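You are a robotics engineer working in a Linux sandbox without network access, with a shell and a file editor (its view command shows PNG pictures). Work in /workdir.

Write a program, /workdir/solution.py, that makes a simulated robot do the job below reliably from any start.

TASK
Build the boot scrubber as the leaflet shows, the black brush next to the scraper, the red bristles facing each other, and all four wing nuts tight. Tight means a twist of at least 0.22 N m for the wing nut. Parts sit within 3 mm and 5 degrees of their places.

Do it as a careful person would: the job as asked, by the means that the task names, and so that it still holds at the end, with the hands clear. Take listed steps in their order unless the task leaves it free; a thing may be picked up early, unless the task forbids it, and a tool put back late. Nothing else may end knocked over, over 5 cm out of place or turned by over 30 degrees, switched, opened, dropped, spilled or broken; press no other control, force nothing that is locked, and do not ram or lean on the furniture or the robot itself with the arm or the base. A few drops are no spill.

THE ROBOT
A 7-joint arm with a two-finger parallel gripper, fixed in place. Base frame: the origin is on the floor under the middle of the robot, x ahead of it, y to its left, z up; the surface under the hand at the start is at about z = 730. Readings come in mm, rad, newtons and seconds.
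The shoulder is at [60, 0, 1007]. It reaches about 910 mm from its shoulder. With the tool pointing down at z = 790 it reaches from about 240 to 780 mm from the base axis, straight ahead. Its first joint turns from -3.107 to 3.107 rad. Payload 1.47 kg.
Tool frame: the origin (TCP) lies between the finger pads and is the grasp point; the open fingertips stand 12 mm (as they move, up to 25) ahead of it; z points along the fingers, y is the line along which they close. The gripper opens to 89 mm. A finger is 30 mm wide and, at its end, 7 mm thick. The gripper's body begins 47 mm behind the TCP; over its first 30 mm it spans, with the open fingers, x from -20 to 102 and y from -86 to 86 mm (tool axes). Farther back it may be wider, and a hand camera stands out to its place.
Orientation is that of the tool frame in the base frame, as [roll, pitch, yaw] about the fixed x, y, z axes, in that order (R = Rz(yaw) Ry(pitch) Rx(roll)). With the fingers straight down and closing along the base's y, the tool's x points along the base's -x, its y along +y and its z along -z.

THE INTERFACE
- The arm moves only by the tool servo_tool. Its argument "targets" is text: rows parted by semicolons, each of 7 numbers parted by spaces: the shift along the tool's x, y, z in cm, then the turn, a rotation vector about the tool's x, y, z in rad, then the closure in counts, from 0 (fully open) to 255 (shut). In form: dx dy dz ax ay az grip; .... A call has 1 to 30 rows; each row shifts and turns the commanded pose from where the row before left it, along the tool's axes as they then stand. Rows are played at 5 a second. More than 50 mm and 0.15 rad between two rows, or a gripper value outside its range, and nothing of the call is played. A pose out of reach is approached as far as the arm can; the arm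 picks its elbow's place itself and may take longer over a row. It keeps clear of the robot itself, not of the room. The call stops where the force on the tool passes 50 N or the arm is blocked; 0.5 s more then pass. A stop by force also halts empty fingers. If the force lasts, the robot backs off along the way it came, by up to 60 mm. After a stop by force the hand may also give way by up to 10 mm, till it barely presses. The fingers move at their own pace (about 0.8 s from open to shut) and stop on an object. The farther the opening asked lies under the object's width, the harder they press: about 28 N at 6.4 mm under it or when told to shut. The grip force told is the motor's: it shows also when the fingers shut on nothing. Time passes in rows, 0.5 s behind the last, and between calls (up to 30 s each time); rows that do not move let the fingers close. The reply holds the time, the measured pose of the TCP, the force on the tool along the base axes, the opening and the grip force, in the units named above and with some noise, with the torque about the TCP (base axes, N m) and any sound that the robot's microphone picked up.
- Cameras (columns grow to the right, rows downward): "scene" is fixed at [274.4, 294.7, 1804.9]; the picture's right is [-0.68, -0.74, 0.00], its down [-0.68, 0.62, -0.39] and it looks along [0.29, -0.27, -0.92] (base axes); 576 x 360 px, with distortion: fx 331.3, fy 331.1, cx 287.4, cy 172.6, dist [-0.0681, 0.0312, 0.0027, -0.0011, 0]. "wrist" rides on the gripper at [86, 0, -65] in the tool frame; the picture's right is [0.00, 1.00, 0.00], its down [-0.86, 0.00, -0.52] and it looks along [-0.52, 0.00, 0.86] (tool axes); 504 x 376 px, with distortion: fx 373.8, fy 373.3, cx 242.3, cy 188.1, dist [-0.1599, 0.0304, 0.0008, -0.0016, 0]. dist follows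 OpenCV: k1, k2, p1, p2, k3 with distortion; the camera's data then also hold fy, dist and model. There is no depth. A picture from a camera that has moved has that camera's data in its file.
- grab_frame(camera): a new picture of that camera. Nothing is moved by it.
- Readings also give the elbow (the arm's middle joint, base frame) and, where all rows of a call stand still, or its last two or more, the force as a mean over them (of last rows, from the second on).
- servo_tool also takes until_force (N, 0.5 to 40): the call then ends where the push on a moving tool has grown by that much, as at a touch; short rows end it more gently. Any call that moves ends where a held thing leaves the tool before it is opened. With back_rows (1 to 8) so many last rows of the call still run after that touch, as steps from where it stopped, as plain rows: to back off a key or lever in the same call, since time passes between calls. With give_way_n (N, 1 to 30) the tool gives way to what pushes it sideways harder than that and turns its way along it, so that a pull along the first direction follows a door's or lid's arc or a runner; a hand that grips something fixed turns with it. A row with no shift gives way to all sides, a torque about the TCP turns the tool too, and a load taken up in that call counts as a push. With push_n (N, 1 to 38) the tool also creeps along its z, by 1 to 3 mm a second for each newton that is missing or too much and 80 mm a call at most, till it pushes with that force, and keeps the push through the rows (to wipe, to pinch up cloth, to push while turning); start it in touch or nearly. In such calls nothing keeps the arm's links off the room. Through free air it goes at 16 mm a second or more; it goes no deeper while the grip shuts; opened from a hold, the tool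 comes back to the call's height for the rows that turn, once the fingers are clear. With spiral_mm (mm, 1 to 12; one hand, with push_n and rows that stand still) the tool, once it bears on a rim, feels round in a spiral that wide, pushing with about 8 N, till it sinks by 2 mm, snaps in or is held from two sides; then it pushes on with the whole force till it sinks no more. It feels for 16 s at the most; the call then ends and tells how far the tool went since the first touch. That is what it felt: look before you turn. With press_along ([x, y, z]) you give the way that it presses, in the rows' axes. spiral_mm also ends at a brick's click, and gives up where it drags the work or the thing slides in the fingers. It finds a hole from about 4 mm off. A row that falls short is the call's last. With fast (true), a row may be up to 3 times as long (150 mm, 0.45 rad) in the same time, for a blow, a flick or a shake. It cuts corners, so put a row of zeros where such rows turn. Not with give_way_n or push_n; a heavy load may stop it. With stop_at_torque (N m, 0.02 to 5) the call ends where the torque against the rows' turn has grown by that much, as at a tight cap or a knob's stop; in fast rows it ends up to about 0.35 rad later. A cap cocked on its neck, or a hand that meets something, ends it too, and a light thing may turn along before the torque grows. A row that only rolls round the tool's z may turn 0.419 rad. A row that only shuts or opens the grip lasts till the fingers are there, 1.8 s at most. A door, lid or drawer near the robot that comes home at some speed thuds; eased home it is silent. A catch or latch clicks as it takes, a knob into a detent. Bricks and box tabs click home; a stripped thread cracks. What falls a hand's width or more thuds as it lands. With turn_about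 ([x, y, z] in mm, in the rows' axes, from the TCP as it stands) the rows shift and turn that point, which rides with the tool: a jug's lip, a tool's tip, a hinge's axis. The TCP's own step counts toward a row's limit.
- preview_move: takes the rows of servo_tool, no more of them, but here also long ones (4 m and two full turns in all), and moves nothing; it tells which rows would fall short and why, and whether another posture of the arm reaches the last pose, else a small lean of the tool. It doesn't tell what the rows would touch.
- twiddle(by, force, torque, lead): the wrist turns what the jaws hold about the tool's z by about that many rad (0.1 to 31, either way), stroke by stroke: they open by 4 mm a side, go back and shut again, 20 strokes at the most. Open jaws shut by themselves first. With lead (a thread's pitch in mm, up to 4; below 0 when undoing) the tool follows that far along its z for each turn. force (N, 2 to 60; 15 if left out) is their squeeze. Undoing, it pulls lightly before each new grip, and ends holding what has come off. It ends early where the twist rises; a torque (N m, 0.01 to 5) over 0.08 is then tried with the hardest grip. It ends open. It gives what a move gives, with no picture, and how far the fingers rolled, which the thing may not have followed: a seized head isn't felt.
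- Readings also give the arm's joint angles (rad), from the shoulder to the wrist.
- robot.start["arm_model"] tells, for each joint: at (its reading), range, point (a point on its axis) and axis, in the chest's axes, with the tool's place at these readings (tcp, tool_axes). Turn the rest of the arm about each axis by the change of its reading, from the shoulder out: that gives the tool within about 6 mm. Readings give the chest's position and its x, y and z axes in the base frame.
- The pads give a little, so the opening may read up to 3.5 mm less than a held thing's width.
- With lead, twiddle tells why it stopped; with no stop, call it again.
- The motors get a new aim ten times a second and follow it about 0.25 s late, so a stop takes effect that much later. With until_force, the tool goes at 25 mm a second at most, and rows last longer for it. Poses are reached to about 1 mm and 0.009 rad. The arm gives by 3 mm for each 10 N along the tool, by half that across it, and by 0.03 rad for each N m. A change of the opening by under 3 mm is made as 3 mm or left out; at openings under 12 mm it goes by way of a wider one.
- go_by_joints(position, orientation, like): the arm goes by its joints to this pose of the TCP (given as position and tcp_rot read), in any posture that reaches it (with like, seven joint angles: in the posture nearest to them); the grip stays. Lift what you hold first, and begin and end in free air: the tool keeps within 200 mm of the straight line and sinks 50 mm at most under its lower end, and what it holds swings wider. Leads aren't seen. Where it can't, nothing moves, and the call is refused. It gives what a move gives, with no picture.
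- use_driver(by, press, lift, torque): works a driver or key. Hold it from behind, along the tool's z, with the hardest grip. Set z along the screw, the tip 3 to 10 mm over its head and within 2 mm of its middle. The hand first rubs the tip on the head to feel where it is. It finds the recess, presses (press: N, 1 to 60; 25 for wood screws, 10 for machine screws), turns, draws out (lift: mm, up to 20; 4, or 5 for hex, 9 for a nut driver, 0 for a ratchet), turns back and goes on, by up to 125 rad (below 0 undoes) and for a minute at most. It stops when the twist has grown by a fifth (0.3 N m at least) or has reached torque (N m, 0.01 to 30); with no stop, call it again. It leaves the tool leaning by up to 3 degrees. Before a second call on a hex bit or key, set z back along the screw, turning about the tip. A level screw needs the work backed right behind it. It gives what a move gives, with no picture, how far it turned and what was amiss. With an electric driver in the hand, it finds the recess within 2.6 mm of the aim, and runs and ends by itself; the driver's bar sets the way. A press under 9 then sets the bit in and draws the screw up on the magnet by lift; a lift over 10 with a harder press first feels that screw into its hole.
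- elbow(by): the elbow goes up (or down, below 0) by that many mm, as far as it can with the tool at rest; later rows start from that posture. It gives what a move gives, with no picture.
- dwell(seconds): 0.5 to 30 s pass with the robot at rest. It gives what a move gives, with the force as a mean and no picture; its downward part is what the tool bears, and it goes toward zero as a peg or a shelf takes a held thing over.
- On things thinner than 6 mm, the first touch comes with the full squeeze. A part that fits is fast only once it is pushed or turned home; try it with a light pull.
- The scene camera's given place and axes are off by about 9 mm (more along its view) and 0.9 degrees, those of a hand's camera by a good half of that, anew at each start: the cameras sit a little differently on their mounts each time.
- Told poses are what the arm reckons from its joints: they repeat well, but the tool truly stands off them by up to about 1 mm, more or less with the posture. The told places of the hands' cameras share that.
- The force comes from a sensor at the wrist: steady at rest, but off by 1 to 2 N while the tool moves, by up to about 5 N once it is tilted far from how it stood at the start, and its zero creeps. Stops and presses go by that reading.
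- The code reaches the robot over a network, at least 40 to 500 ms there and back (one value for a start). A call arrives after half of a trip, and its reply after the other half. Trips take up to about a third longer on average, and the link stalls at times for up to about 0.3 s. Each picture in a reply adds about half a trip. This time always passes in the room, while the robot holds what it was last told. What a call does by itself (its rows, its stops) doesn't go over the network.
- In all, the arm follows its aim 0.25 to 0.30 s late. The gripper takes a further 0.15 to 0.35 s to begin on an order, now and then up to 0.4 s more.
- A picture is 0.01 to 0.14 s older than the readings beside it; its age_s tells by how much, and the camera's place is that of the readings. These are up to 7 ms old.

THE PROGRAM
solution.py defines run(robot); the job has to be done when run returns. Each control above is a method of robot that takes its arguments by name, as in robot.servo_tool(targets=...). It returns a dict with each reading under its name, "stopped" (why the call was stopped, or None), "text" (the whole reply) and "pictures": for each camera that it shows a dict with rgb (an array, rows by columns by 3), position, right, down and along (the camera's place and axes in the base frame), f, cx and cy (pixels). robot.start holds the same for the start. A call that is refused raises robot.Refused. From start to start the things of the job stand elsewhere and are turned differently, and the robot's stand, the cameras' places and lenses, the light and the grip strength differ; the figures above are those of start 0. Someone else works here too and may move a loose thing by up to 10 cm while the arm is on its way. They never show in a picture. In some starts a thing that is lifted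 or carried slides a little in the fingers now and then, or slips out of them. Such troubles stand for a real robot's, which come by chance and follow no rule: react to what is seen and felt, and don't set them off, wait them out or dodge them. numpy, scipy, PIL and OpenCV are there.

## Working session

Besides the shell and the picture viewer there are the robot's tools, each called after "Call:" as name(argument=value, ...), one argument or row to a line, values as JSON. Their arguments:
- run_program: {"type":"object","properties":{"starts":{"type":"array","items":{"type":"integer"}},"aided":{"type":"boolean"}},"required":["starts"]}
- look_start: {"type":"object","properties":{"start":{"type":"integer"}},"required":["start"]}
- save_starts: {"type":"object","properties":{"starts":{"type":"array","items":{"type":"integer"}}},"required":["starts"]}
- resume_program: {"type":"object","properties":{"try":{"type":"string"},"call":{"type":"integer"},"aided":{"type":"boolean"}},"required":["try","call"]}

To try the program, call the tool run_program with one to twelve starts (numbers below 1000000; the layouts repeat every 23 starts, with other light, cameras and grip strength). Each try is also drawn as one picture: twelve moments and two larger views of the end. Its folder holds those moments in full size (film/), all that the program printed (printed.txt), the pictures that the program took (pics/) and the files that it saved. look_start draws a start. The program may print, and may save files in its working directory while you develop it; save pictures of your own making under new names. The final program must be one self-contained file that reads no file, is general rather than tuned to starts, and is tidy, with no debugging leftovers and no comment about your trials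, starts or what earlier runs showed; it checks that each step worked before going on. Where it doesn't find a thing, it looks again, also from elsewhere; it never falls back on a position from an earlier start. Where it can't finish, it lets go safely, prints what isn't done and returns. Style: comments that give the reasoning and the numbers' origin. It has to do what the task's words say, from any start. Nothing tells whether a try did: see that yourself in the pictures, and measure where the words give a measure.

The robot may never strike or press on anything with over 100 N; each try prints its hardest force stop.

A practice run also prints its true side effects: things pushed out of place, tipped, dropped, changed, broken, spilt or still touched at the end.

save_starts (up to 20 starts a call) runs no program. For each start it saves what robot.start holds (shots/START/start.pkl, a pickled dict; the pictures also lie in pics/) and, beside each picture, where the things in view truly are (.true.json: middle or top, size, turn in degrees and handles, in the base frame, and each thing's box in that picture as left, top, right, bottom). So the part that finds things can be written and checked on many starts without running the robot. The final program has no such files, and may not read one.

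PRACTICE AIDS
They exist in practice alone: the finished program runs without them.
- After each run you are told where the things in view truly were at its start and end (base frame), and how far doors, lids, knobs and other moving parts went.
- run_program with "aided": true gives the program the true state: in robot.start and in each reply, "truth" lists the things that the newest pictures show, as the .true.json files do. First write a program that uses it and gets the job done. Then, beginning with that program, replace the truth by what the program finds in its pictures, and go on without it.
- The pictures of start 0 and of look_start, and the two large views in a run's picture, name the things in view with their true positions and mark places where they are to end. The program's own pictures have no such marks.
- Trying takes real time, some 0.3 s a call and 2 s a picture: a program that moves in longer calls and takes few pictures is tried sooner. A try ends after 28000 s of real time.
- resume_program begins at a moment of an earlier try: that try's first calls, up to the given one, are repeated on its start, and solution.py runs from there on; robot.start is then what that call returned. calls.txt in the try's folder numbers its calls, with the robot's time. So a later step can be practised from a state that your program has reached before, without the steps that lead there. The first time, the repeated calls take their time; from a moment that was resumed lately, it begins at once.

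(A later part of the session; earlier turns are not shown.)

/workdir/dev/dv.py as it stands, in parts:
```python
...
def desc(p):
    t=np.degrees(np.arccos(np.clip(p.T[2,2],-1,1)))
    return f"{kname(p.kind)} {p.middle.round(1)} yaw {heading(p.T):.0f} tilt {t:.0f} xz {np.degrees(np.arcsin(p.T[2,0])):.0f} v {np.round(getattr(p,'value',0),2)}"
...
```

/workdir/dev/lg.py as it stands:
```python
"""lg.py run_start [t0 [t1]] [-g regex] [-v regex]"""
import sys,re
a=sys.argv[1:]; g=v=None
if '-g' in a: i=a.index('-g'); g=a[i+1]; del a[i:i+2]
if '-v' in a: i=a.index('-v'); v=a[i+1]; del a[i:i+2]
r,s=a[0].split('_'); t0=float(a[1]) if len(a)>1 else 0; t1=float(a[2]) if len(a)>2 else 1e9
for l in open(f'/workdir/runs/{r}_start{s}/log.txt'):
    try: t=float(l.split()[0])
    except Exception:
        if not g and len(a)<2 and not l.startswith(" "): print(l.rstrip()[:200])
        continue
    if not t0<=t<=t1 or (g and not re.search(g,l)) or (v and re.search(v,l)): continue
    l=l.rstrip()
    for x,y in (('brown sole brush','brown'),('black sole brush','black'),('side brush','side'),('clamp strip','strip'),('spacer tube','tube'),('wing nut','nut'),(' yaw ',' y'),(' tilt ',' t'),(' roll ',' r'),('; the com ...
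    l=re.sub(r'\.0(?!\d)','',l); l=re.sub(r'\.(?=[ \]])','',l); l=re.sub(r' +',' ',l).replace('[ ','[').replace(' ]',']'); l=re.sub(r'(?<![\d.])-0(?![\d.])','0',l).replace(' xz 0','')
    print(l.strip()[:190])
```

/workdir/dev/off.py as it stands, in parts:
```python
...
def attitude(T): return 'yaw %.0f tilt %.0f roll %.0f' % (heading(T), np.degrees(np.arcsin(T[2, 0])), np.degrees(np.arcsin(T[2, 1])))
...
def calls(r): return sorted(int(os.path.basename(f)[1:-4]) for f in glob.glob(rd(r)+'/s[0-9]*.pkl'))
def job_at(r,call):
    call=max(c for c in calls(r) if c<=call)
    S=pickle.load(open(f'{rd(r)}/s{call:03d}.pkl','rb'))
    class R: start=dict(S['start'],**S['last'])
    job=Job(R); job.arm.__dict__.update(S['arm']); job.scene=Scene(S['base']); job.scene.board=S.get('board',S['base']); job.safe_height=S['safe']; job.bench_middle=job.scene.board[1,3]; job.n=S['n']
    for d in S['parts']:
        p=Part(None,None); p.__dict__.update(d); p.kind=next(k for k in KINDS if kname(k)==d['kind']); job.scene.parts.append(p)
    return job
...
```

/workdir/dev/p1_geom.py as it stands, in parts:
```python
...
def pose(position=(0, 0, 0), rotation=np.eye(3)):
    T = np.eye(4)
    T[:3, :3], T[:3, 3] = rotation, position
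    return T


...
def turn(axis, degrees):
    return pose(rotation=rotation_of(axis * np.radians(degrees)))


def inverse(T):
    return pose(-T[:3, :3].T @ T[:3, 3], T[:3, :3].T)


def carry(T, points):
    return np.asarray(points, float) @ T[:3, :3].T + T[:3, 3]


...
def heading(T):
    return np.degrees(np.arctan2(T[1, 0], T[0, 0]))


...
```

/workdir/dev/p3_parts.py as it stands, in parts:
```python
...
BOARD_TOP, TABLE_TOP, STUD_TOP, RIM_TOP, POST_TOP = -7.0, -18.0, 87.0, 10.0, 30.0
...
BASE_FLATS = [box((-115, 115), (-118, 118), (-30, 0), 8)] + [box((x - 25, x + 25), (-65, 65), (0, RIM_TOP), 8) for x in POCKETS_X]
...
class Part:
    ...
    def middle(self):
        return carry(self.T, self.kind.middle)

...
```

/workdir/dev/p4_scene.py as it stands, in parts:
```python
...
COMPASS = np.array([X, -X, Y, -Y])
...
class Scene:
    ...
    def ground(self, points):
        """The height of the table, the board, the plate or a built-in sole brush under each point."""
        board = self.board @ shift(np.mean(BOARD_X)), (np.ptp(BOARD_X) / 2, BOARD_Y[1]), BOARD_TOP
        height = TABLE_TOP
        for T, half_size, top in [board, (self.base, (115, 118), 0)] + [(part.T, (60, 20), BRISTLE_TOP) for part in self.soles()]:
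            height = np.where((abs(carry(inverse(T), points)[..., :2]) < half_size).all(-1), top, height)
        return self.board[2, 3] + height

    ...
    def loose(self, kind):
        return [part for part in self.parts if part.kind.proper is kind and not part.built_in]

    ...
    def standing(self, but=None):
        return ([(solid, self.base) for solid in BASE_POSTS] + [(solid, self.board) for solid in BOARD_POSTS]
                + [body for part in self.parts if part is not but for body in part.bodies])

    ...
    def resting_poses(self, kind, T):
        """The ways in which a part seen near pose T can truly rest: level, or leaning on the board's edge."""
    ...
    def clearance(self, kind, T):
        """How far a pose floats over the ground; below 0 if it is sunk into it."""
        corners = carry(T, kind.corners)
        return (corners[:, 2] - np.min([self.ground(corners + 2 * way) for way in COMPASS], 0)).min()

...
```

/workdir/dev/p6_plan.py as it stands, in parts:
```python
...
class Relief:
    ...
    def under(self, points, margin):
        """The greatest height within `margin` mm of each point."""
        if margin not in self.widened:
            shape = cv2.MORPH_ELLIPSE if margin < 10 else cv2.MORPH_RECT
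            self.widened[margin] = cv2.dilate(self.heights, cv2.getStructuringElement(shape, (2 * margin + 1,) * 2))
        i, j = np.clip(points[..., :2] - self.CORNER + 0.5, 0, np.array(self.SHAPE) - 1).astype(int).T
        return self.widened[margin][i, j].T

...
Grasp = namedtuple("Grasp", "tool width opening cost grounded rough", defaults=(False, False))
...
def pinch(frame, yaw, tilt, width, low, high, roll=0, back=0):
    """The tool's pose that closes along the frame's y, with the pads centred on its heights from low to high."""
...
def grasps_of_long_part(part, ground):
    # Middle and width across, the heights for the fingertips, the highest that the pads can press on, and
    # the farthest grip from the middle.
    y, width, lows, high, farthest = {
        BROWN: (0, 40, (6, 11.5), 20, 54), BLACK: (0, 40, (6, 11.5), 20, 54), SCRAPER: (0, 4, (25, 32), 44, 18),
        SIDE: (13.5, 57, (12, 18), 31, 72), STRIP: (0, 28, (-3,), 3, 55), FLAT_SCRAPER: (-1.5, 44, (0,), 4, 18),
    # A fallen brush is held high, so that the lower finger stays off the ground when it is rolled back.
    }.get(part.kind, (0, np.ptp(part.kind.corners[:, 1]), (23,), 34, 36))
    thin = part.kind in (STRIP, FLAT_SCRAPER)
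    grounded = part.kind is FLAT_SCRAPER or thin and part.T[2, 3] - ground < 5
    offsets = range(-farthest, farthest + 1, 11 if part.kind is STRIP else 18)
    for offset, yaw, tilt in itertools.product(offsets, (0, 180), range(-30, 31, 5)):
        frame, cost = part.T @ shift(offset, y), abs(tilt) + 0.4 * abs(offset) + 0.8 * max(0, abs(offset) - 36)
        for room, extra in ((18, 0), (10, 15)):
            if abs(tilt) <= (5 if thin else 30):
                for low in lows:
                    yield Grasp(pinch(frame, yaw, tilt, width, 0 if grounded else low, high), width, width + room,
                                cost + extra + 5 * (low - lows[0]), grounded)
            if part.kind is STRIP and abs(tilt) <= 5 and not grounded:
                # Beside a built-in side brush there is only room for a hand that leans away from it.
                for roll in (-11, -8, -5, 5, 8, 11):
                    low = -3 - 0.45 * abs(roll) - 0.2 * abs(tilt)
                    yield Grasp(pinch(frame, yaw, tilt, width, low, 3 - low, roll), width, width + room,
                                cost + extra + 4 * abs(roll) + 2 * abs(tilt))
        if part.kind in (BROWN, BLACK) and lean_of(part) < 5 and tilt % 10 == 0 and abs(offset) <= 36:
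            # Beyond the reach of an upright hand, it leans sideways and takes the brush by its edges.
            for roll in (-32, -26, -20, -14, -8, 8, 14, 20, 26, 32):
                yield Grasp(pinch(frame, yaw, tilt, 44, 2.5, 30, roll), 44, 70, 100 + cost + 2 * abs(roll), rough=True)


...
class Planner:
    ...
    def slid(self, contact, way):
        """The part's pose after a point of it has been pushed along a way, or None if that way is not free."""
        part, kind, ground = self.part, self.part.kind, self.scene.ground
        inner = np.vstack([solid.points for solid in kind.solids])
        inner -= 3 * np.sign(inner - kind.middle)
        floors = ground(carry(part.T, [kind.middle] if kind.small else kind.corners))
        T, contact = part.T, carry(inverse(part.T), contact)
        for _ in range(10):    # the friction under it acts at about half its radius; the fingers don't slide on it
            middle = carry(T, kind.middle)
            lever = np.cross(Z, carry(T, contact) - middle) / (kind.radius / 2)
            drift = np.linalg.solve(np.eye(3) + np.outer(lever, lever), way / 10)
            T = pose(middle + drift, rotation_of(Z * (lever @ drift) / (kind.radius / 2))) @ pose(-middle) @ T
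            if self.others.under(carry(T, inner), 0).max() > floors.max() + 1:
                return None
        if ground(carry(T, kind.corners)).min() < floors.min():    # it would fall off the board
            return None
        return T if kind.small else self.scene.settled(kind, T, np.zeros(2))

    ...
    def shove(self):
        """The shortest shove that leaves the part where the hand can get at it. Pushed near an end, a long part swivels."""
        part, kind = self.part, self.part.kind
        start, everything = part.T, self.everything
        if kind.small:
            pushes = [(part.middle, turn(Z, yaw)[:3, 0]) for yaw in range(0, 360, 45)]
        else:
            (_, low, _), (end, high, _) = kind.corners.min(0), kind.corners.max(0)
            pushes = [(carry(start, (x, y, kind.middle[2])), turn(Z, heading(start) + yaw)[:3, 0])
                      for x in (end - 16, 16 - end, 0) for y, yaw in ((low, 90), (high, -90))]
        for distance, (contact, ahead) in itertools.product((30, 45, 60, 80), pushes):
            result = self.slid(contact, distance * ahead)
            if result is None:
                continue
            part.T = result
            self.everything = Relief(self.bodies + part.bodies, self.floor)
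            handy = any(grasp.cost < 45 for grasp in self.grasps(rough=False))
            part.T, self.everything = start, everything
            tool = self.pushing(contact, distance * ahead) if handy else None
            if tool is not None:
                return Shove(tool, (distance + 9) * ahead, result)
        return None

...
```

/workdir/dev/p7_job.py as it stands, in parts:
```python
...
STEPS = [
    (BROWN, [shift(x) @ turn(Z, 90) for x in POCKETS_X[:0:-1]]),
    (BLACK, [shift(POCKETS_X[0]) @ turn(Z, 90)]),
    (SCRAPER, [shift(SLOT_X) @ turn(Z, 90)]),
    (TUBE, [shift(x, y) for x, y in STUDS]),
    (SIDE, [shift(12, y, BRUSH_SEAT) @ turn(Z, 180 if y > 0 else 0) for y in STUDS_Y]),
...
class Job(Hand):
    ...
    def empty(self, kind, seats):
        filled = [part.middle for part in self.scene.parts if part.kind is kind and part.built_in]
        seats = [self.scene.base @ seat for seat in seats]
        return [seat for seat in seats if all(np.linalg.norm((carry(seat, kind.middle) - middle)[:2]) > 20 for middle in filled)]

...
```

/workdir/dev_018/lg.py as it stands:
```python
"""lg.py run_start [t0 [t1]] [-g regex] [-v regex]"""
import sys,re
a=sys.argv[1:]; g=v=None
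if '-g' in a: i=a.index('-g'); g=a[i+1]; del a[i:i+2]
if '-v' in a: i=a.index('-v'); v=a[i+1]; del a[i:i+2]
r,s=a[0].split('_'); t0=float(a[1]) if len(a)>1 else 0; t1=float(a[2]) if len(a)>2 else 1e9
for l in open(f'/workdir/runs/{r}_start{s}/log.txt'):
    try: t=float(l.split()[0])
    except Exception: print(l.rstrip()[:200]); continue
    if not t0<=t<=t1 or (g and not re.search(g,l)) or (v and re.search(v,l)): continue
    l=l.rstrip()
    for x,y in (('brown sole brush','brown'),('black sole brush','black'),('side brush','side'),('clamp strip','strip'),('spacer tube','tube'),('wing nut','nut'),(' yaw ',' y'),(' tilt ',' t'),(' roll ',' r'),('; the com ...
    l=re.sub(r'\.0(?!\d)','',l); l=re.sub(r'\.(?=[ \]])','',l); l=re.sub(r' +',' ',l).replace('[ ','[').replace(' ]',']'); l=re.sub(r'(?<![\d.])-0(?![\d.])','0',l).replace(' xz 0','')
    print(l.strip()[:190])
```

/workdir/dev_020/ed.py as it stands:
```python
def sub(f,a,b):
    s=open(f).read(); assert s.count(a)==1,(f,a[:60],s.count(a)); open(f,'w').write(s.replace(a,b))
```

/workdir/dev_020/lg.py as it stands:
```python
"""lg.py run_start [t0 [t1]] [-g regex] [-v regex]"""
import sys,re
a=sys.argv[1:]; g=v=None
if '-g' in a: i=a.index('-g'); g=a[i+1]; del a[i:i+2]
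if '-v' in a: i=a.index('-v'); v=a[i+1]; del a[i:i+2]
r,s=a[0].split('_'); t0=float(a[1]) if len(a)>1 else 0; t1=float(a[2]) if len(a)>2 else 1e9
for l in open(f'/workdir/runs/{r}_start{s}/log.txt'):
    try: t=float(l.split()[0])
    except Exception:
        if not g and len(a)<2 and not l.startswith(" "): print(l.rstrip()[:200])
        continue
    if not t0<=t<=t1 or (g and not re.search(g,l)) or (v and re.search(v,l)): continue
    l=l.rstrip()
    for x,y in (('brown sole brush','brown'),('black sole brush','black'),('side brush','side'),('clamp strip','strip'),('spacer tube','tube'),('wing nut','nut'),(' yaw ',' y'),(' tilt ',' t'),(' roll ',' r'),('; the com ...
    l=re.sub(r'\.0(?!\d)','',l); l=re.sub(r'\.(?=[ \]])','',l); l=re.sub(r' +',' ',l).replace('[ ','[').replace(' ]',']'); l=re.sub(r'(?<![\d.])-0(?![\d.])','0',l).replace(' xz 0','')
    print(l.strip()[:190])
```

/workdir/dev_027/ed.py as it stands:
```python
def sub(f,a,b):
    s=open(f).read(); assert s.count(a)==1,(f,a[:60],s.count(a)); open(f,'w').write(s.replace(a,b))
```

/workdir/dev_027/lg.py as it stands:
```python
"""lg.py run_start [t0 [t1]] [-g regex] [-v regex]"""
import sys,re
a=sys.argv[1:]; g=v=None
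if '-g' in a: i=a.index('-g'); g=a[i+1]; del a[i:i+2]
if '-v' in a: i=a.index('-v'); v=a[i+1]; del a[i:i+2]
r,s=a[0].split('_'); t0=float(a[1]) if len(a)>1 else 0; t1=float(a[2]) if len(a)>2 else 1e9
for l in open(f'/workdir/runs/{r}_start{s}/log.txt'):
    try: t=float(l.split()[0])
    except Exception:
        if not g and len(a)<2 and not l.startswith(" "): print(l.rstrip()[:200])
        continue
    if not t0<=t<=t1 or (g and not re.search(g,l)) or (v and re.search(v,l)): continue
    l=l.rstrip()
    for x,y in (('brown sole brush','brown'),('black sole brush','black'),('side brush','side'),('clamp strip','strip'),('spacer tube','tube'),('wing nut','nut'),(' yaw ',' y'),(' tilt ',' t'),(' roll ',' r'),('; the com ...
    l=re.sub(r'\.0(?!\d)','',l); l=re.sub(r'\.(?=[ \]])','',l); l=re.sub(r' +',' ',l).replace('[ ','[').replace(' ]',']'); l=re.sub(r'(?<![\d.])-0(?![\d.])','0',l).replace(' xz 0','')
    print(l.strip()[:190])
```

```bash
cd /workdir/dev; python3 lg.py 030_185 30 345 | cut -c1-170; python3 lg.py 030_192 560 660 | cut -c1-170 | grep -v shoulder
```

```text
44.7 seen 9 brown [634.7 -359.9 760.4] y90 t0 [0.96 0.96] | [634 -359 760] y-90 t0
50.5 not confirmed 10 brown [634.7 -359.9 760.4] y90 t0 [0.49 0.02] | [617 -384 760] y-91 t0
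50.5 ways up 0.4 [np.float64(0.4) 0.42]
50.5 TROUBLE it is not where it was
55.8 found brown [617 -384.4 760.4] y88 t0 0.89 | [617 -384 760] y-91 t0
55.8 found brown [707.5 -359.8 760.4] y90 t0 0.97 | [706 -359 760] y-90 t0
55.8 fetch brown [617 -384.4 760.4] y88 t0 call 25
58.5 ways up 0.96 [0.96 0.29]
58.5 seen 12 brown [617.4 -384.8 760.4] y89 t0 [0.96 0.96] | [617 -384 760] y-91 t0
58.5 TROUBLE the hand cannot get at it
58.5 fetch brown [707.5 -359.8 760.4] y90 t0 call 27
66.2 ways up 0.96 [0.96 0.29]
66.2 seen 13 brown [707.3 -359.7 760.4] y90 t0 [0.96 0.96] | [706 -359 760] y-90 t0
66.2 ways up 0.71 [0.7 0.37]
73.2 ways up 0.92 [0.92 0.28]
73.2 seen 14 brown [707.1 -359.2 760.4] y90 t0 [0.92 0.88] | [706 -359 760] y-90 t0
75.7 plan final y-90 t15 r0 w 40 58 cost 15 -> [687.3 -59.4 748.4] y-90 t15 r0
80.4 grip 40 off [0 -0.1 0.5] f [-0.5 0.4 -0.2]
83.7 in hand 15 [0.7 0.1 0] [68 1] w 40 brown [686.8 -59.1 880.6] y90 t0 | [685 -58 880] y-90 t0
89.6 lowered [-0.1 -0.3 4.5] drop 4.53 f [-1.3 0.5 0.6]
96.7 pressed 0 0.53 f [-0.8 0.7 0]
96.7 fetch brown [611.1 -383.8 760.4] y88 t0 call 45
107.5 ways up 0.94 [0.94 0.27]
107.5 seen 17 brown [617.6 -385.4 760.4] y89 t0 [0.94 0.95] | [617 -384 760] y-91 t0
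115.3 ways up 0.73 [0.74 0.23]
115.3 seen 18 brown [617.9 -384.8 760.4] y89 t0 [0.74 0.53] | [617 -384 760] y-91 t0
121 ways up 0.48 [0.47 0.17]
121 not confirmed 19 brown [617.9 -384.8 760.4] y89 t0 [0.48 0.49] | [617 -384 760] y-91 t0
121 TROUBLE it is not where it was
127.8 found brown [617.2 -385.1 760.4] y89 t0 0.96 | [617 -384 760] y-91 t0
127.8 fetch brown [617.2 -385.1 760.4] y89 t0 call 60
130.8 ways up 0.95 [0.95 0.29]
130.8 seen 21 brown [617.3 -385 760.4] y89 t0 [0.95 0.95] | [617 -384 760] y-91 t0
130.8 TROUBLE the hand cannot get at it
130.8 fetch brown [617.3 -385 760.4] y89 t0 call 62
150.5 ways up 0.95 [0.94 0.28]
150.5 seen 23 brown [617.6 -384.9 760.4] y89 t0 [0.95 0.96] | [617 -384 760] y-91 t0
155.2 ways up 0.88 [0.88 0.27]
155.2 seen 24 brown [617.9 -383.9 760.3] y89 t0 [0.88 0.81] | [617 -384 760] y-91 t0
155.2 TROUBLE the hand cannot get at it
171.8 fetch brown [617.9 -383.9 760.3] y89 t0 call 70
176.8 ways up 0.94 [0.94 0.29]
176.8 seen 26 brown [617.7 -384.8 760.3] y89 t0 [0.94 0.94] | [617 -384 760] y-91 t0
176.8 TROUBLE the hand cannot get at it
176.8 fetch brown [617.7 -384.8 760.3] y89 t0 call 74
195.8 ways up 0.88 [0.88 0.27]
195.8 seen 28 brown [617.8 -384.5 760.4] y88 t0 [0.88 0.95] | [617 -384 760] y-91 t0
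202.4 ways up 0.71 [0.71 0.21]
202.4 seen 29 brown [617.9 -384.4 760.4] y89 t0 [0.71 0.47] | [617 -384 760] y-91 t0
202.4 ways up 0.44 [0.42 0.19]
202.4 plan stage y96 t-19 r-20 w 44 70 cost 199.4 rough -> [375.1 -158.6 730.4] y-24 t-19 r-20
211.2 grip 40.8 off [-0.1 -0.1 -0.7] f [-1.1 1.5 2.1]
215.8 in hand 30 DOUBT [0 0 0] [96 0.29 0.62] w 40.8 brown [375.4 -158.7 880.6] y-31 t0 | [372 -159 884] y150 t2
223.8 put down dz -2.55 True
251 found brown [373.6 -159.3 749.4] y149 t0 0.9 | [372 -159 749] y149 t0
251 fetch brown [373.6 -159.3 749.4] y149 t0 call 111
254.8 ways up 0.95 [0.95 0.29]
254.8 seen 41 brown [373.4 -159.6 749.4] y149 t0 [0.95 0.95] | [372 -159 749] y149 t0
261.7 ways up 0.88 [0.88 0.27]
261.7 seen 42 brown [373.5 -159.5 749.4] y149 t0 [0.88 0.8] | [372 -159 749] y149 t0
261.7 plan final y-31 t5 r0 w 40 58 cost 12.2 -> [749.3 -59.6 748.5] y-90 t5 r0
268.4 grip 40 off [0.2 -0.2 -0.3] f [-0.2 0.1 0.4]
273.3 in hand 43 [-0.8 9.7 0] [64 0.84] w 40 brown [749.7 -59.8 870.3] y90 t0 | [748 -59 881] y90 t0
280.4 lowered [0.5 0.7 -2.8] drop -6.08 f [-2.1 0.1 2.2]
287.3 pressed 0 0.98 f [0 0 0.1]
287.3 fetch black [779.9 -360.5 760.7] y90 t0 call 129
292 seen 44 black [779.2 -360.1 760.7] y90 t0 [1 1] | [778 -359 760] y-90 t0
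297.6 seen 45 black [779.4 -360.2 760.9] y90 t0 [0.95 0.9] | [778 -359 760] y-90 t0
297.6 plan stage y-94 t9 r-20 w 44 70 cost 150 rough -> [375.1 -158.6 730.4] y-34 t9 r-20
304.6 grip 40.8 off [0.1 -0.5 -1.4] f [0.5 -0.3 2.3]
304.6 TROUBLE the place is out of reach
310.4 in hand 46 [-0.2 0 0.1] [72 0.85] w 40.8 black [375.1 -158.5 880.8] y170 t0 | [374 -158 883] y-11 t2
316.4 put down dz -2.17 True
319.1 fetch black [375.1 -158.7 747.3] y170 t0 call 146
326.4 ways up 0.96 [0.96 0.73]
326.4 seen 48 black [375.3 -158.9 750] y170 t0 [0.96 0.95] | [374 -159 749] y-10 t0
333.2 ways up 0.97 [0.97 0.65]
333.2 seen 49 black [376 -158.7 749.9] y170 t0 [0.97 0.97] | [374 -159 749] y-10 t0
333.2 plan final y-10 t5 r0 w 40 58 cost 12.2 -> [625.3 -59.3 748.4] y-90 t5 r0
340.3 grip 40 off [-0.2 0.5 1] f [0.1 -0.2 0.3]
563 in hand 55 [-0.5 0.1 -0.1] [52 1] w 56.8 side [685.2 63.8 878.5] y0 t0 | [684 62 878] y90 t0
573.8 lowered [0.2 0 1.1] drop -0.17 f [0.2 0.1 -1.5]
580.6 pressed 0 1.03 f [0.1 0.1 0.1]
580.6 fetch strip [698.5 -28.9 751.8] y0 t0 call 303
584.8 seen 56 strip [698.8 -28.6 751.2] y0 t0 [0.88 0.88] | [698 -31 751] y-90 t0
584.8 plan final y0 t0 r-8 w 28 46 cost 32 -> [685.3 51.2 818.3] y0 t0 r-8
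590 grip 28 off [0.1 0.4 0.1] f [0 0.1 0.3]
592.9 in hand 57 [0.3 0 0] [164 0.76] w 28 strip [686.3 50.8 873.3] y0 t0 | [685 49 874] y-90 t0
598.7 lowered [0.7 -0.5 7] drop 5.79 f [0.4 0 -0.2]
605.5 pressed 0 0.47 f [-0.5 -0.1 1.8]
605.5 fetch strip [691.1 309.2 743] y0 t0 call 320
605.5 TROUBLE the hand cannot get at it
607.8 fetch strip [691.1 309.2 743] y0 t0 call 322
615.6 seen 59 strip [697.6 314.9 750.9] y0 t0 [0.87 0.85] | [698 313 751] y-90 t0
620.8 seen 60 strip [697.7 314.9 751.1] y0 t0 [0.81 0.76] | [698 313 751] y-90 t0
620.8 plan final y0 t0 r8 w 28 46 cost 40.8 -> [685 235.2 818.1] y0 t0 r8
626.6 grip 28 off [-0.2 0.4 0.1] f [0 0.1 -0.2]
629.5 in hand 61 [-0.1 0.6 -0.5] [164 0.61] w 28 strip [685.2 235.1 873.4] y0 t1 xz -1 | [685 233 874] y-90 t3
635.3 lowered [0.2 -0.3 7.2] drop 5.81 f [0.3 0.3 -1.2]
642.3 pressed 0 0.6 f [-0.2 0 1.2]
642.3 fetch nut [473 4.6 738.6] y120 t89 xz -3 call 343
645.9 seen 62 nut [473.5 4.3 738.2] y120 t89 xz 5 [0.94 0.94] | [473 3 738] y120 t90
649.3 seen 63 nut [473.3 4.2 738.3] y120 t89 [0.95 0.99] | [473 3 738] y120 t90
649.3 plan stage y15 t0 r0 w 37.64 49.64 cost 123 rough -> [438.1 40.8 738.2] y-5 t0 r0
654.3 grip 38.4 off [0.5 0 -0.2] f [0.1 0.3 0]
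657.2 in hand 64 [0.3 -0.1 -0.2] [146 1] w 38.4 nut [449 43 869.7] y100 t90 | [448 41 869] y100 t90
```

```bash
cd /workdir/dev; for r in ../runs/0{18,19,20,25,27,30}_start*; do n=$(basename $r | sed 's/_start/_/'); python3 lg.py $n | awk -v n=$n '/not confirmed/ && !/nut|tube/{print n, $0}' | cut -c1-150; done; cat t7.py
```

```text
018_13 92.1 not confirmed 14 brown [705.5 -358.5 761] y90 t0 [0.59 0] | [646 -383 760] y-98 t0
020_72 90.5 not confirmed 14 brown [704.8 -408.8 760.3] y90 t0 [0.5 0] | [641 -412 760] y-89 t0
020_74 372.2 not confirmed 43 strip [696.9 113.7 752.6] y0 t0 [0.09 0.09] | [698 113 751] y-90 t0
020_74 378.3 not confirmed 44 strip [697.2 -230.9 752.6] y0 t0 [0.07 0.07] | [698 -231 753] y-90 t1
020_74 394.5 not confirmed 48 strip [696.8 -232.2 752] y0 t0 [0.09 0.09] | [698 -231 753] y-89 t2
020_74 405.3 not confirmed 50 strip [697.9 119.3 743.2] y0 t0 [0.47 0.8] | [698 113 751] y-90 t0
020_74 502.9 not confirmed 64 strip [684.3 -151.5 827.3] y-180 t0 [0.09 0] | [684 -151 785] y90 t0
025_112 579 not confirmed 56 side [685.7 -89.5 830] y0 t0 [0.18 0.02] | [686 -88 831] y90 t4
025_112 592.9 not confirmed 59 side [710.9 -59.8 765] y-180 t0 [0.41 0.75] | [686 -88 831] y90 t4
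025_112 671.9 not confirmed 80 side [700.3 -84.6 765] y-178 t0 [0.06 0.11] | [686 -88 831] y90 t4
025_112 750.8 not confirmed 101 side [700.1 -85.4 765] y-178 t0 [0.07 0.12] | [686 -88 831] y90 t4
025_112 832.7 not confirmed 122 side [700.5 -84.7 765] y-178 t0 [0.06 0.09] | [686 -88 831] y90 t4
025_112 911.7 not confirmed 143 side [699.8 -84.8 765] y-178 t0 [0.07 0.06] | [686 -88 831] y90 t4
025_112 991.3 not confirmed 164 side [700.3 -85.3 764.9] y-177 t0 [0.07 0.11] | [686 -88 831] y90 t4
025_112 1070.6 not confirmed 185 side [700.5 -85.4 765] y-178 t0 [0.06 0.11] | [686 -88 831] y90 t4
027_121 47.4 not confirmed 10 brown [633.5 -358.8 760.4] y90 t0 [0.49 0.03] | [647 -386 760] y-90 t0
027_122 119.1 not confirmed 17 black [820.8 -224.7 760.1] y134 t11 xz 7 [0.47 0.03] | [862 -249 755] y131 t6
030_185 50.5 not confirmed 10 brown [634.7 -359.9 760.4] y90 t0 [0.49 0.02] | [617 -384 760] y-91 t0
030_185 121 not confirmed 19 brown [617.9 -384.8 760.4] y89 t0 [0.48 0.49] | [617 -384 760] y-91 t0
030_186 118.9 not confirmed 16 black [778.2 -259.8 760.6] y90 t0 [0.43 0] | [729 -235 760] y-88 t0
"""offline plan regression: t7.py RUN..."""
from off import *
from multiprocessing import Pool
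def one(a):
    run,call=a
    job=job_at(run,call); sc=job.scene
    if sc.slack_nuts(): return ''
    for kind,seats in STEPS:
        seats=job.empty(kind,seats)
        if seats: break
    else: return ''
    if not sc.loose(kind): return ''
    part = min(sc.loose(kind), key=lambda p: (p.tries, lean_of(p) > 35, np.linalg.norm(p.middle[:2])))
    t=time.time()
    plan=Planner(sc,job.kinematics,part,job.arm.target).plan(seats)
    s='None' if plan is None else 'shove' if isinstance(plan,Shove) else ('final' if plan.final else 'stage %s lean %.0f %s'%(plan.goal[:3,3].round(),lean_of(Part(kind,plan.goal)),attitude(plan.goal @ inverse(part.T) @ plan.grasp.tool)))+' cost %.0f'%plan.grasp.cost
    if s.startswith('final') and plan.grasp.cost<25 and time.time()-t<3: return ''
    return f'{run} {call} {desc(part)[:52]} -> {s} {time.time()-t:.1f}s'
if __name__=='__main__':
    L=[(r,c) for r in sys.argv[1:] for c in calls(r)]
    with Pool(os.cpu_count()) as p:
        for s in p.map(one,L,1):
            if s: print(s)
```

```bash
cd /workdir/dev; cat dv.py | head -30; cat > t14.py <<'E'
"""Monte Carlo of moved long parts: t14.py KIND N"""
from off import *
from multiprocessing import Pool
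RUNS=['030_%d'%s for s in (184,185,186,187,188,189,190,191,192,193,194,196)]
def state(run,name,rng):
    L=[]
    for c in calls(run):
        job=job_at(run,c); sc=job.scene
        for kind,seats in STEPS:
            seats=job.empty(kind,seats)
            if seats: break
        if name in kind.name and sc.loose(kind): 
            key=len(seats)
            if key not in [l[0] for l in L]: L.append((key,job,kind,seats))
        elif L: break
    return L[rng.integers(len(L))][1:]
def setup(name,seed):
    rng=np.random.default_rng(seed); run=RUNS[seed%len(RUNS)]
    job,kind,seats=state(run,name,rng); sc=job.scene
    part = min(sc.loose(kind), key=lambda p: np.linalg.norm(p.middle[:2]))
    others=Relief(sc.standing(but=part)+[(s,sc.base) for s in BASE_FLATS],0)
    for _ in range(300):
        a=rng.uniform(0,2*np.pi); d=rng.uniform(20,100)
        m=part.middle; T=pose(m+d*np.array([np.cos(a),np.sin(a),0]))@turn(Z,rng.uniform(-15,15))@pose(-m)@part.T
        pts=carry(T,np.vstack([s.points for s in kind.solids]))
        if others.under(pts,4).max()>sc.board[2,3]+BOARD_TOP+1: continue
        P=sc.resting_poses(kind,T)
        P=[p for p in P if abs(sc.clearance(kind,p))<1]
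        if not P: continue
        part.T=min(P,key=lambda p:carry(p,kind.middle)[2]); return run,job,part,seats
def one(a):
    name,seed=a; S=setup(name,seed)
    if not S: return 'skip'
    run,job,part,seats=S; t=time.time()
    plan=Planner(job.scene,job.kinematics,part,job.arm.target).plan(seats)
    s='None' if plan is None else 'shove' if isinstance(plan,Shove) else ('final' if plan.final else 'stage')+' rough'*plan.grasp.rough+' %s cost %.0f'%(attitude(plan.grasp.tool),plan.grasp.cost)
    return f'{s} | {seed} {run} {desc(part)[:60]} rel {carry(inverse(job.scene.board),part.middle).round()[:2]} {time.time()-t:.1f}s'
if __name__=='__main__':
    import collections
    with Pool(2) as p:
        R=p.map(one,[(sys.argv[1],s) for s in range(int(sys.argv[2]))],1)
    print(collections.Counter(' '.join(w for w in r.split('|')[0].split()[:2] if w in('None','shove','final','stage','rough','skip')) for r in R))
    for r in R:
        if r.startswith('None') or len(sys.argv)>3 and 'final' not in r: print(r)
E
time python3 t14.py brown 72 v
```

```text
import glob
for _f in sorted(glob.glob('/workdir/dev/p[1-9]_*.py')): exec(compile(open(_f).read(),_f,'exec'))
import pickle,glob,re
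np.set_printoptions(precision=2,suppress=True,linewidth=200)
MT=pickle.load(open('/workdir/dev/mounts.pkl','rb'))
def ld(run,n):
    f=glob.glob(f'/workdir/runs/{run}*')[0] if '_' not in run else f'/workdir/runs/{run}'
    d=pickle.load(open(f'{f}/{n}.pkl','rb')); m,bal,B=MT[f[-7:]]; v=View(d['pictures']['wrist'],d['pose'][2],m,bal); v.d=d; v.B=B@shift(z=5); return v
def fingers(w):
    t=23.63-55+np.sqrt(55**2-(w/2-8.92)**2); h=w/2
    return [b for s in(-1,1) for b in (box((-13.8,13.8),(s*h,s*(h+2)),(t-.6,t-42)),box((-15,15),(s*(h+2),s*(h+8)),(t,t-46)),box((-13,13),(s*(h+8),s*(h+14)),(t-15,t-70)))]
def dimfit(items,shape,D,free,reaches=(8,5,3,2,2),prior=np.ones(6)*1e-2,spacing=1.5):
    """items: [pose, views]; shape(D)-> list of (material,[corner arrays])"""
    for reach in reaches:
        C=[]
        for i,(T,V) in enumerate(items):
            for v in V:
                bl=[(f,v.tool) for f in fingers(v.opening)]
                for gi,(mat,cs) in enumerate(shape(D)):
                    sol=[Solid(c,spacing) for c in cs]; ids,P,N=outline(v,sol,T,bl)
                    if len(P)==0: continue
                    E,st=find_edges(v,mat,v.project(carry(T,P)),N,reach); k=st>(.12 if mat in('light','shade') else .35)
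                    if k.sum()<3: continue
                    ids=ids[k]; n0=np.cumsum([0]+[len(q.corners) for q in sol])
                    C.append((i,v,gi,np.array([n0[a]+sol[a].ends[0][b] for a,b in ids]),np.array([n0[a]+sol[a].ends[1][b] for a,b in ids]),np.array([sol[a].ends[2][b] for a,b in ids]),N[k],E[k]))
        nf=len(free) if reach<=5 else 0; z0=np.r_[[D[k] for k in free[:nf]],np.zeros(6*len(items))]
        def res(z):
            S=[np.vstack(cs) for m,cs in shape(dict(D,**dict(zip(free,z[:nf]))))]; Ts=[nudged(it[0],z[nf+6*i:nf+6*i+6]*[1,1,1,.03,.03,.03]) for i,it in enumerate(items)]
            return np.concatenate([((v.project(carry(Ts[i],S[g][a]+f*(S[g][b]-S[g][a])))-E)*N).sum(1) for i,v,g,a,b,f,N,E in C]+[(z[:nf]-z0[:nf])*.3,z[nf:]*np.tile(prior,len(items))])
        r=least_squares(res,z0,loss='cauchy',f_scale=reach/5,max_nfev=15); z=r.x; D.update(zip(free,z[:nf]))
Counter({'final': 60, 'None': 5, 'stage rough': 4, 'stage': 3})
None | 6 030_190 brown sole brush [ 612.5 -352.1  760. ] yaw 96 tilt 0 xz 0 v rel [ -59. -292.] 5.2s
stage rough yaw 80 tilt -0 roll 20 cost 140 | 7 030_191 brown sole brush [ 778.9 -315.4  760.1] yaw 80 tilt 0 xz -0  rel [ 104. -356.] 0.7s
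None | 9 030_193 brown sole brush [ 654.5 -319.1  761.2] yaw 88 tilt 0 xz 0 v rel [ -19. -311.] 6.6s
stage rough yaw -103 tilt 10 roll -8 cost 126 | 18 030_190 brown sole brush [ 694.9 -401.5  760. ] yaw 78 tilt 0 xz -0  rel [  24. -341.] 0.8s
stage yaw -90 tilt 30 roll 0 cost 118 | 28 030_188 brown sole brush [ 710.8 -443.4  760.4] yaw 90 tilt 0 xz -0  rel [  39. -335.] 0.4s
None | 35 030_196 brown sole brush [ 650.5 -348.6  760.4] yaw 88 tilt 0 xz -0  rel [ -23. -288.] 8.4s
stage rough yaw -100 tilt 10 roll -14 cost 138 | 40 030_188 brown sole brush [ 683.2 -474.8  760.4] yaw 83 tilt 0 xz -0  rel [  11. -367.] 0.8s
stage yaw -83 tilt 15 roll 0 cost 91 | 46 030_194 brown sole brush [ 716.6 -423.2  759.2] yaw 97 tilt 0 xz -0  rel [  44. -363.] 0.5s
None | 54 030_190 brown sole brush [ 648.2 -345.8  760. ] yaw 84 tilt 0 xz 0 v rel [ -23. -286.] 6.5s
stage rough yaw 81 tilt -0 roll 8 cost 116 | 55 030_191 brown sole brush [ 739.1 -293.2  760.1] yaw 81 tilt 0 xz -0  rel [  65. -334.] 0.9s
stage yaw -93 tilt 30 roll 0 cost 44 | 59 030_196 brown sole brush [ 719.7 -386.2  760.4] yaw 87 tilt 0 xz -0  rel [  46. -326.] 0.5s
None | 69 030_193 brown sole brush [ 616.1 -300.3  761.2] yaw 95 tilt 0 xz 0 v rel [ -58. -292.] 5.7s
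real	0m45.012s
user	1m23.891s
sys	0m0.536s
```

```bash
cd /workdir/dev; cat > e1.py <<'E'
from ed import sub
sub('p6_plan.py', '''        if ground(carry(T, kind.corners)).min() < floors.min():    # it would fall off the board
''', '''        if ground(carry(T, kind.middle) + min(kind.radius, 16) * COMPASS).min() < floors.min():    # it would tip off the board
''')
sub('p6_plan.py', '''            pushes = [(carry(start, (x, y, kind.middle[2])), turn(Z, heading(start) + yaw)[:3, 0])
                      for x in (end - 16, 16 - end, 0) for y, yaw in ((low, 90), (high, -90))]
''', '''            contacts = [(x, y, yaw) for x in (end - 16, 16 - end, 0) for y, yaw in ((low, 90), (high, -90))]
            contacts += [(end, kind.middle[1], 180), (-end, kind.middle[1], 0)]
            pushes = [(carry(start, (x, y, kind.middle[2])), turn(Z, heading(start) + yaw)[:3, 0]) for x, y, yaw in contacts]
''')
sub('p6_plan.py', '''            for roll in (-32, -26, -20, -14, -8, 8, 14, 20, 26, 32):
                yield Grasp(pinch(frame, yaw, tilt, 44, 2.5, 30, roll), 44, 70, 100 + cost + 2 * abs(roll), rough=True)
''', '''            for roll, (opening, extra) in itertools.product((-32, -26, -20, -14, -8, 8, 14, 20, 26, 32), ((70, 100), (58, 130))):
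                yield Grasp(pinch(frame, yaw, tilt, 44, 2.5, 30, roll), 44, opening, extra + cost + 2 * abs(roll), rough=True)
''')
E
python3 e1.py; time python3 t14.py brown 72 v
```

```text
Counter({'final': 60, 'stage rough': 6, 'shove': 3, 'stage': 3})
stage rough yaw -81 tilt 9 roll 20 cost 205 | 6 030_190 brown sole brush [ 612.5 -352.1  760. ] yaw 96 tilt 0 xz 0 v rel [ -59. -292.] 1.4s
stage rough yaw 80 tilt -0 roll 20 cost 140 | 7 030_191 brown sole brush [ 778.9 -315.4  760.1] yaw 80 tilt 0 xz -0  rel [ 104. -356.] 1.0s
shove | 9 030_193 brown sole brush [ 654.5 -319.1  761.2] yaw 88 tilt 0 xz 0 v rel [ -19. -311.] 6.5s
stage rough yaw -103 tilt 10 roll -8 cost 126 | 18 030_190 brown sole brush [ 694.9 -401.5  760. ] yaw 78 tilt 0 xz -0  rel [  24. -341.] 1.3s
stage yaw -90 tilt 30 roll 0 cost 118 | 28 030_188 brown sole brush [ 710.8 -443.4  760.4] yaw 90 tilt 0 xz -0  rel [  39. -335.] 0.5s
shove | 35 030_196 brown sole brush [ 650.5 -348.6  760.4] yaw 88 tilt 0 xz -0  rel [ -23. -288.] 12.2s
stage rough yaw -100 tilt 10 roll -14 cost 138 | 40 030_188 brown sole brush [ 683.2 -474.8  760.4] yaw 83 tilt 0 xz -0  rel [  11. -367.] 1.0s
stage yaw -83 tilt 15 roll 0 cost 91 | 46 030_194 brown sole brush [ 716.6 -423.2  759.2] yaw 97 tilt 0 xz -0  rel [  44. -363.] 0.6s
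shove | 54 030_190 brown sole brush [ 648.2 -345.8  760. ] yaw 84 tilt 0 xz 0 v rel [ -23. -286.] 10.0s
stage rough yaw 81 tilt -0 roll 8 cost 116 | 55 030_191 brown sole brush [ 739.1 -293.2  760.1] yaw 81 tilt 0 xz -0  rel [  65. -334.] 1.2s
stage yaw -93 tilt 30 roll 0 cost 44 | 59 030_196 brown sole brush [ 719.7 -386.2  760.4] yaw 87 tilt 0 xz -0  rel [  46. -326.] 0.5s
stage rough yaw -85 tilt 0 roll 14 cost 197 | 69 030_193 brown sole brush [ 616.1 -300.3  761.2] yaw 95 tilt 0 xz 0 v rel [ -58. -292.] 1.5s
real	0m46.095s
user	1m29.195s
sys	0m0.351s
```

```bash
cd /workdir/dev; (time python3 t14.py brown 240) 2>&1 | cut -c1-170;  (time python3 t14.py black 120) 2>&1 | cut -c1-170
```

```text
Counter({'final': 208, 'stage rough': 15, 'shove': 8, 'stage': 5, 'None': 4})
None | 78 030_190 brown sole brush [ 727.  -392.2  760. ] yaw 97 tilt 0 xz -0  rel [  56. -332.] 10.4s
None | 143 030_196 brown sole brush [ 766.  -368.9  760.4] yaw 95 tilt 0 xz -0  rel [  92. -309.] 10.6s
None | 219 030_187 brown sole brush [ 613.3 -406.3  760.7] yaw 89 tilt 0 xz 0 v rel [ -61. -298.] 9.0s
None | 231 030_187 brown sole brush [ 657.4 -431.6  760.7] yaw 87 tilt 0 xz 0 v rel [ -17. -323.] 3.8s

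real	2m43.837s
user	4m58.322s
sys	0m1.167s
Counter({'None': 49, 'stage rough': 43, 'final': 19, 'stage': 6, 'shove': 3})
None | 4 030_188 black sole brush [ 834.3 -429.3  756.1] yaw 104 tilt 12 xz 3 rel [ 162. -321.] 9.6s
None | 5 030_189 black sole brush [ 819.  -418.2  749. ] yaw 62 tilt 0 xz 0 v rel [ 144. -359.] 0.8s
None | 8 030_192 black sole brush [ 853.3 -268.7  749.2] yaw 84 tilt 0 xz -0  rel [ 179. -412.] 12.0s
None | 9 030_193 black sole brush [ 829.9 -378.   750.2] yaw 56 tilt 0 xz -0  rel [ 156. -370.] 1.0s
None | 10 030_194 black sole brush [ 825.5 -359.8  756.5] yaw 74 tilt 14 xz -4 rel [ 153. -300.] 14.6s
None | 11 030_196 black sole brush [ 853.9 -300.6  749.4] yaw 95 tilt 0 xz -0  rel [ 180. -241.] 8.9s
None | 12 030_184 black sole brush [ 824.2 -245.   759.3] yaw 24 tilt 9 xz -8  rel [ 149. -234.] 22.1s
None | 13 030_185 black sole brush [ 838.3 -426.9  755.5] yaw 99 tilt 13 xz 2  rel [ 164. -367.] 10.1s
None | 15 030_187 black sole brush [ 749.4 -488.4  760.7] yaw 85 tilt 0 xz -0  rel [  75. -380.] 0.9s
None | 17 030_189 black sole brush [ 808.8 -365.8  760. ] yaw 63 tilt 0 xz 0 v rel [ 134. -306.] 13.9s
None | 21 030_193 black sole brush [ 813.7 -413.9  750.2] yaw 59 tilt 0 xz -0  rel [ 140. -406.] 1.9s
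None | 27 030_187 black sole brush [ 764.9 -451.3  760.7] yaw 79 tilt 0 xz -0  rel [  90. -343.] 0.8s
None | 28 030_188 black sole brush [ 831.5 -480.8  756. ] yaw 98 tilt 15 xz 2  rel [ 159. -373.] 9.7s
None | 29 030_189 black sole brush [ 847.9 -319.9  755.4] yaw 62 tilt 8 xz -4  rel [ 173. -260.] 9.1s
None | 34 030_194 black sole brush [ 880.1 -347.6  748.2] yaw 56 tilt 0 xz 0 v rel [ 207. -288.] 8.4s
None | 35 030_196 black sole brush [ 838.7 -353.   755.6] yaw 77 tilt 11 xz -3 rel [ 165. -293.] 10.3s
None | 36 030_184 black sole brush [ 825.5 -241.3  759. ] yaw 44 tilt 10 xz -7 rel [ 151. -230.] 13.3s
None | 41 030_189 black sole brush [ 868.4 -361.7  749. ] yaw 50 tilt 0 xz 0 v rel [ 194. -302.] 7.3s
None | 46 030_194 black sole brush [ 812.  -364.5  759.2] yaw 57 tilt 0 xz 0 v rel [ 139. -305.] 12.4s
None | 47 030_196 black sole brush [ 808.4 -424.1  760.4] yaw 90 tilt 0 xz -0  rel [ 135. -364.] 12.1s
None | 51 030_187 black sole brush [ 821.1 -424.3  759.6] yaw 83 tilt 25 xz -3 rel [ 147. -316.] 0.3s
None | 53 030_189 black sole brush [ 867.6 -333.2  749. ] yaw 57 tilt 0 xz 0 v rel [ 193. -274.] 8.6s
None | 55 030_191 black sole brush [ 865.7 -305.1  749.1] yaw 126 tilt 0 xz 0  rel [ 191. -346.] 10.3s
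None | 64 030_188 black sole brush [ 835.3 -429.5  755.9] yaw 77 tilt 12 xz -3 rel [ 163. -322.] 10.2s
None | 65 030_189 black sole brush [ 849.1 -320.6  755.5] yaw 58 tilt 8 xz -4  rel [ 175. -261.] 9.9s
None | 66 030_190 black sole brush [ 843.5 -428.6  749. ] yaw 80 tilt 0 xz 0 v rel [ 172. -369.] 7.4s
None | 70 030_194 black sole brush [ 867.7 -367.   748.2] yaw 62 tilt 0 xz 0 v rel [ 195. -307.] 7.7s
None | 74 030_186 black sole brush [ 827.8 -298.1  756.5] yaw 95 tilt 19 xz 2  rel [ 154. -338.] 14.9s
None | 76 030_188 black sole brush [ 811.5 -500.7  760.1] yaw 96 tilt 11 xz 11 rel [ 139. -393.] 9.6s
None | 77 030_189 black sole brush [ 804.7 -401.1  760. ] yaw 54 tilt 0 xz 0 v rel [ 130. -341.] 11.9s
None | 80 030_192 black sole brush [ 830.  -203.1  749.2] yaw 74 tilt 0 xz -0  rel [ 156. -346.] 0.9s
None | 82 030_194 black sole brush [ 878.7 -351.2  748.2] yaw 55 tilt 0 xz 0 v rel [ 206. -291.] 9.0s
None | 84 030_184 black sole brush [ 832.1 -313.8  758.2] yaw 39 tilt 9 xz -7  rel [ 157. -303.] 11.8s
None | 85 030_185 black sole brush [ 835.4 -344.6  749.4] yaw 89 tilt 0 xz -0  rel [ 161. -285.] 11.0s
None | 93 030_193 black sole brush [ 863.6 -352.5  755.8] yaw 52 tilt 5 xz -5  rel [ 190. -344.] 9.4s
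None | 94 030_194 black sole brush [ 834.8 -336.7  755.9] yaw 57 tilt 9 xz -5  rel [ 162. -277.] 10.5s
None | 98 030_186 black sole brush [ 861.8 -290.7  749.3] yaw 77 tilt 0 xz -0  rel [ 188. -331.] 7.9s
None | 100 030_188 black sole brush [ 811.7 -466.3  760.4] yaw 84 tilt 0 xz -0  rel [ 139. -358.] 9.6s
None | 101 030_189 black sole brush [ 836.  -355.5  756.2] yaw 70 tilt 11 xz -4 rel [ 161. -296.] 9.9s
None | 103 030_191 black sole brush [ 878.  -295.4  749.1] yaw 123 tilt 0 xz 0  rel [ 204. -336.] 7.7s
None | 104 030_192 black sole brush [ 871.6 -245.7  749.2] yaw 79 tilt 0 xz -0  rel [ 198. -389.] 9.2s
None | 106 030_194 black sole brush [ 813.4 -352.4  759.2] yaw 52 tilt 0 xz 0 v rel [ 141. -293.] 11.5s
None | 108 030_184 black sole brush [ 847.2 -343.8  756.8] yaw 20 tilt 7 xz -7  rel [ 172. -333.] 8.9s
None | 110 030_186 black sole brush [ 834.5 -285.9  755.5] yaw 96 tilt 15 xz 2  rel [ 161. -326.] 14.2s
None | 112 030_188 black sole brush [ 842.4 -349.5  749.4] yaw 99 tilt 0 xz -0  rel [ 170. -242.] 5.7s
None | 113 030_189 black sole brush [ 819.3 -324.8  759.4] yaw 52 tilt 12 xz -7 rel [ 145. -265.] 14.0s
None | 117 030_193 black sole brush [ 823.5 -369.8  750.2] yaw 56 tilt 0 xz -0  rel [ 150. -362.] 0.9s
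None | 118 030_194 black sole brush [ 876.5 -389.9  748.2] yaw 57 tilt 0 xz 0 v rel [ 204. -330.] 10.4s
None | 119 030_196 black sole brush [ 888.1 -365.2  749.4] yaw 101 tilt 0 xz -0 rel [ 215. -306.] 11.3s

real	4m33.362s
user	8m5.678s
sys	0m1.891s
```

```bash
cd /workdir/dev; (time python3 t14.py side 120 v) 2>&1 | cut -c1-170;  (time python3 t14.py strip 72 v) 2>&1 | cut -c1-170
```

```text
Counter({'final': 103, 'stage': 15, 'None': 2})
stage yaw -8 tilt 25 roll 0 cost 25 | 7 030_191 side brush [765.4 336.7 758.1] yaw 172 tilt 0 xz 0 v 0.98 rel [ 91. 296.] 0.6s
stage yaw 9 tilt 30 roll 0 cost 44 | 8 030_192 side brush [742.6 484.8 758.2] yaw -171 tilt 0 xz -0 v 0.98 rel [ 70. 342.] 0.6s
stage yaw -13 tilt 20 roll 0 cost 20 | 19 030_191 side brush [737.3 367.3 758.1] yaw 167 tilt 0 xz 0 v 0.98 rel [ 63. 327.] 0.5s
stage yaw 1 tilt 25 roll 0 cost 25 | 20 030_192 side brush [668.4 495.6 758.2] yaw -179 tilt 0 xz -0 v 0.98 rel [ -4. 353.] 0.5s
stage yaw -1 tilt 30 roll 0 cost 37 | 31 030_191 side brush [767.1 416.6 758.1] yaw 179 tilt 0 xz 0 v 0.98 rel [ 92. 376.] 0.6s
stage yaw 20 tilt 27 roll 11 cost 113 | 44 030_192 side brush [694.6 541.1 756.9] yaw -166 tilt 12 xz 3 v 0.98 rel [ 22. 398.] 0.6s
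None | 67 030_191 side brush [742.6 430.7 759.1] yaw 174 tilt 21 xz -2 v 0.98 rel [ 68. 390.] 0.4s
stage yaw 0 tilt 21 roll 18 cost 45 | 71 030_196 side brush [713.7 334.2 758. ] yaw 174 tilt 18 xz -2 v 1.0 rel [ 41. 394.] 0.6s
stage yaw 10 tilt 10 roll 0 cost 10 | 78 030_190 side brush [748.2 254.1 758. ] yaw -170 tilt 0 xz 0 v 0.99 rel [ 77. 314.] 1.0s
stage yaw 3 tilt 30 roll 0 cost 44 | 80 030_192 side brush [720.  491.1 758.2] yaw -177 tilt 0 xz -0 v 0.98 rel [ 47. 348.] 0.5s
stage yaw -4 tilt 32 roll 15 cost 69 | 83 030_196 side brush [774.6 330.8 758.8] yaw 168 tilt 15 xz -3 v 1.0 rel [102. 391.] 0.4s
stage yaw 12 tilt 15 roll 0 cost 15 | 84 030_184 side brush [765.1 287.4 758.6] yaw -168 tilt 0 xz 0 v 0.98 rel [ 90. 298.] 0.6s
stage yaw -6 tilt 25 roll 0 cost 25 | 91 030_191 side brush [772.2 340.4 758.1] yaw 174 tilt 0 xz 0 v 0.98 rel [ 97. 300.] 0.5s
stage yaw 11 tilt 20 roll 0 cost 20 | 103 030_191 side brush [705.4 420.2 758.1] yaw -169 tilt 0 xz 0 v 0.98 rel [ 31. 380.] 0.6s
stage yaw -11 tilt 25 roll 0 cost 25 | 104 030_192 side brush [684.  453.6 758.2] yaw 169 tilt 0 xz -0 v 0.98 rel [ 11. 311.] 0.6s
stage yaw -13 tilt 30 roll 0 cost 44 | 110 030_186 side brush [704.2 475.4 747.3] yaw 167 tilt 0 xz -0 v 0.99 rel [ 31. 435.] 0.6s
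None | 113 030_189 side brush [716.8 219.8 758. ] yaw -177 tilt 0 xz 0 v 0.93 rel [ 44. 280.] 8.6s

real	0m59.841s
user	1m44.848s
sys	0m0.503s
Counter({'final': 70, 'None': 2})
None | 44 030_192 clamp strip [737.4 384.7 742.7] yaw -10 tilt 0 xz 0 v 0.82 rel [ 65. 242.] 0.9s
None | 58 030_194 clamp strip [ 776.6 -271.2  741.7] yaw 7 tilt 0 xz -0 v 0.89 rel [ 104. -211.] 4.6s

real	0m18.682s
user	0m32.289s
sys	0m0.460s
```

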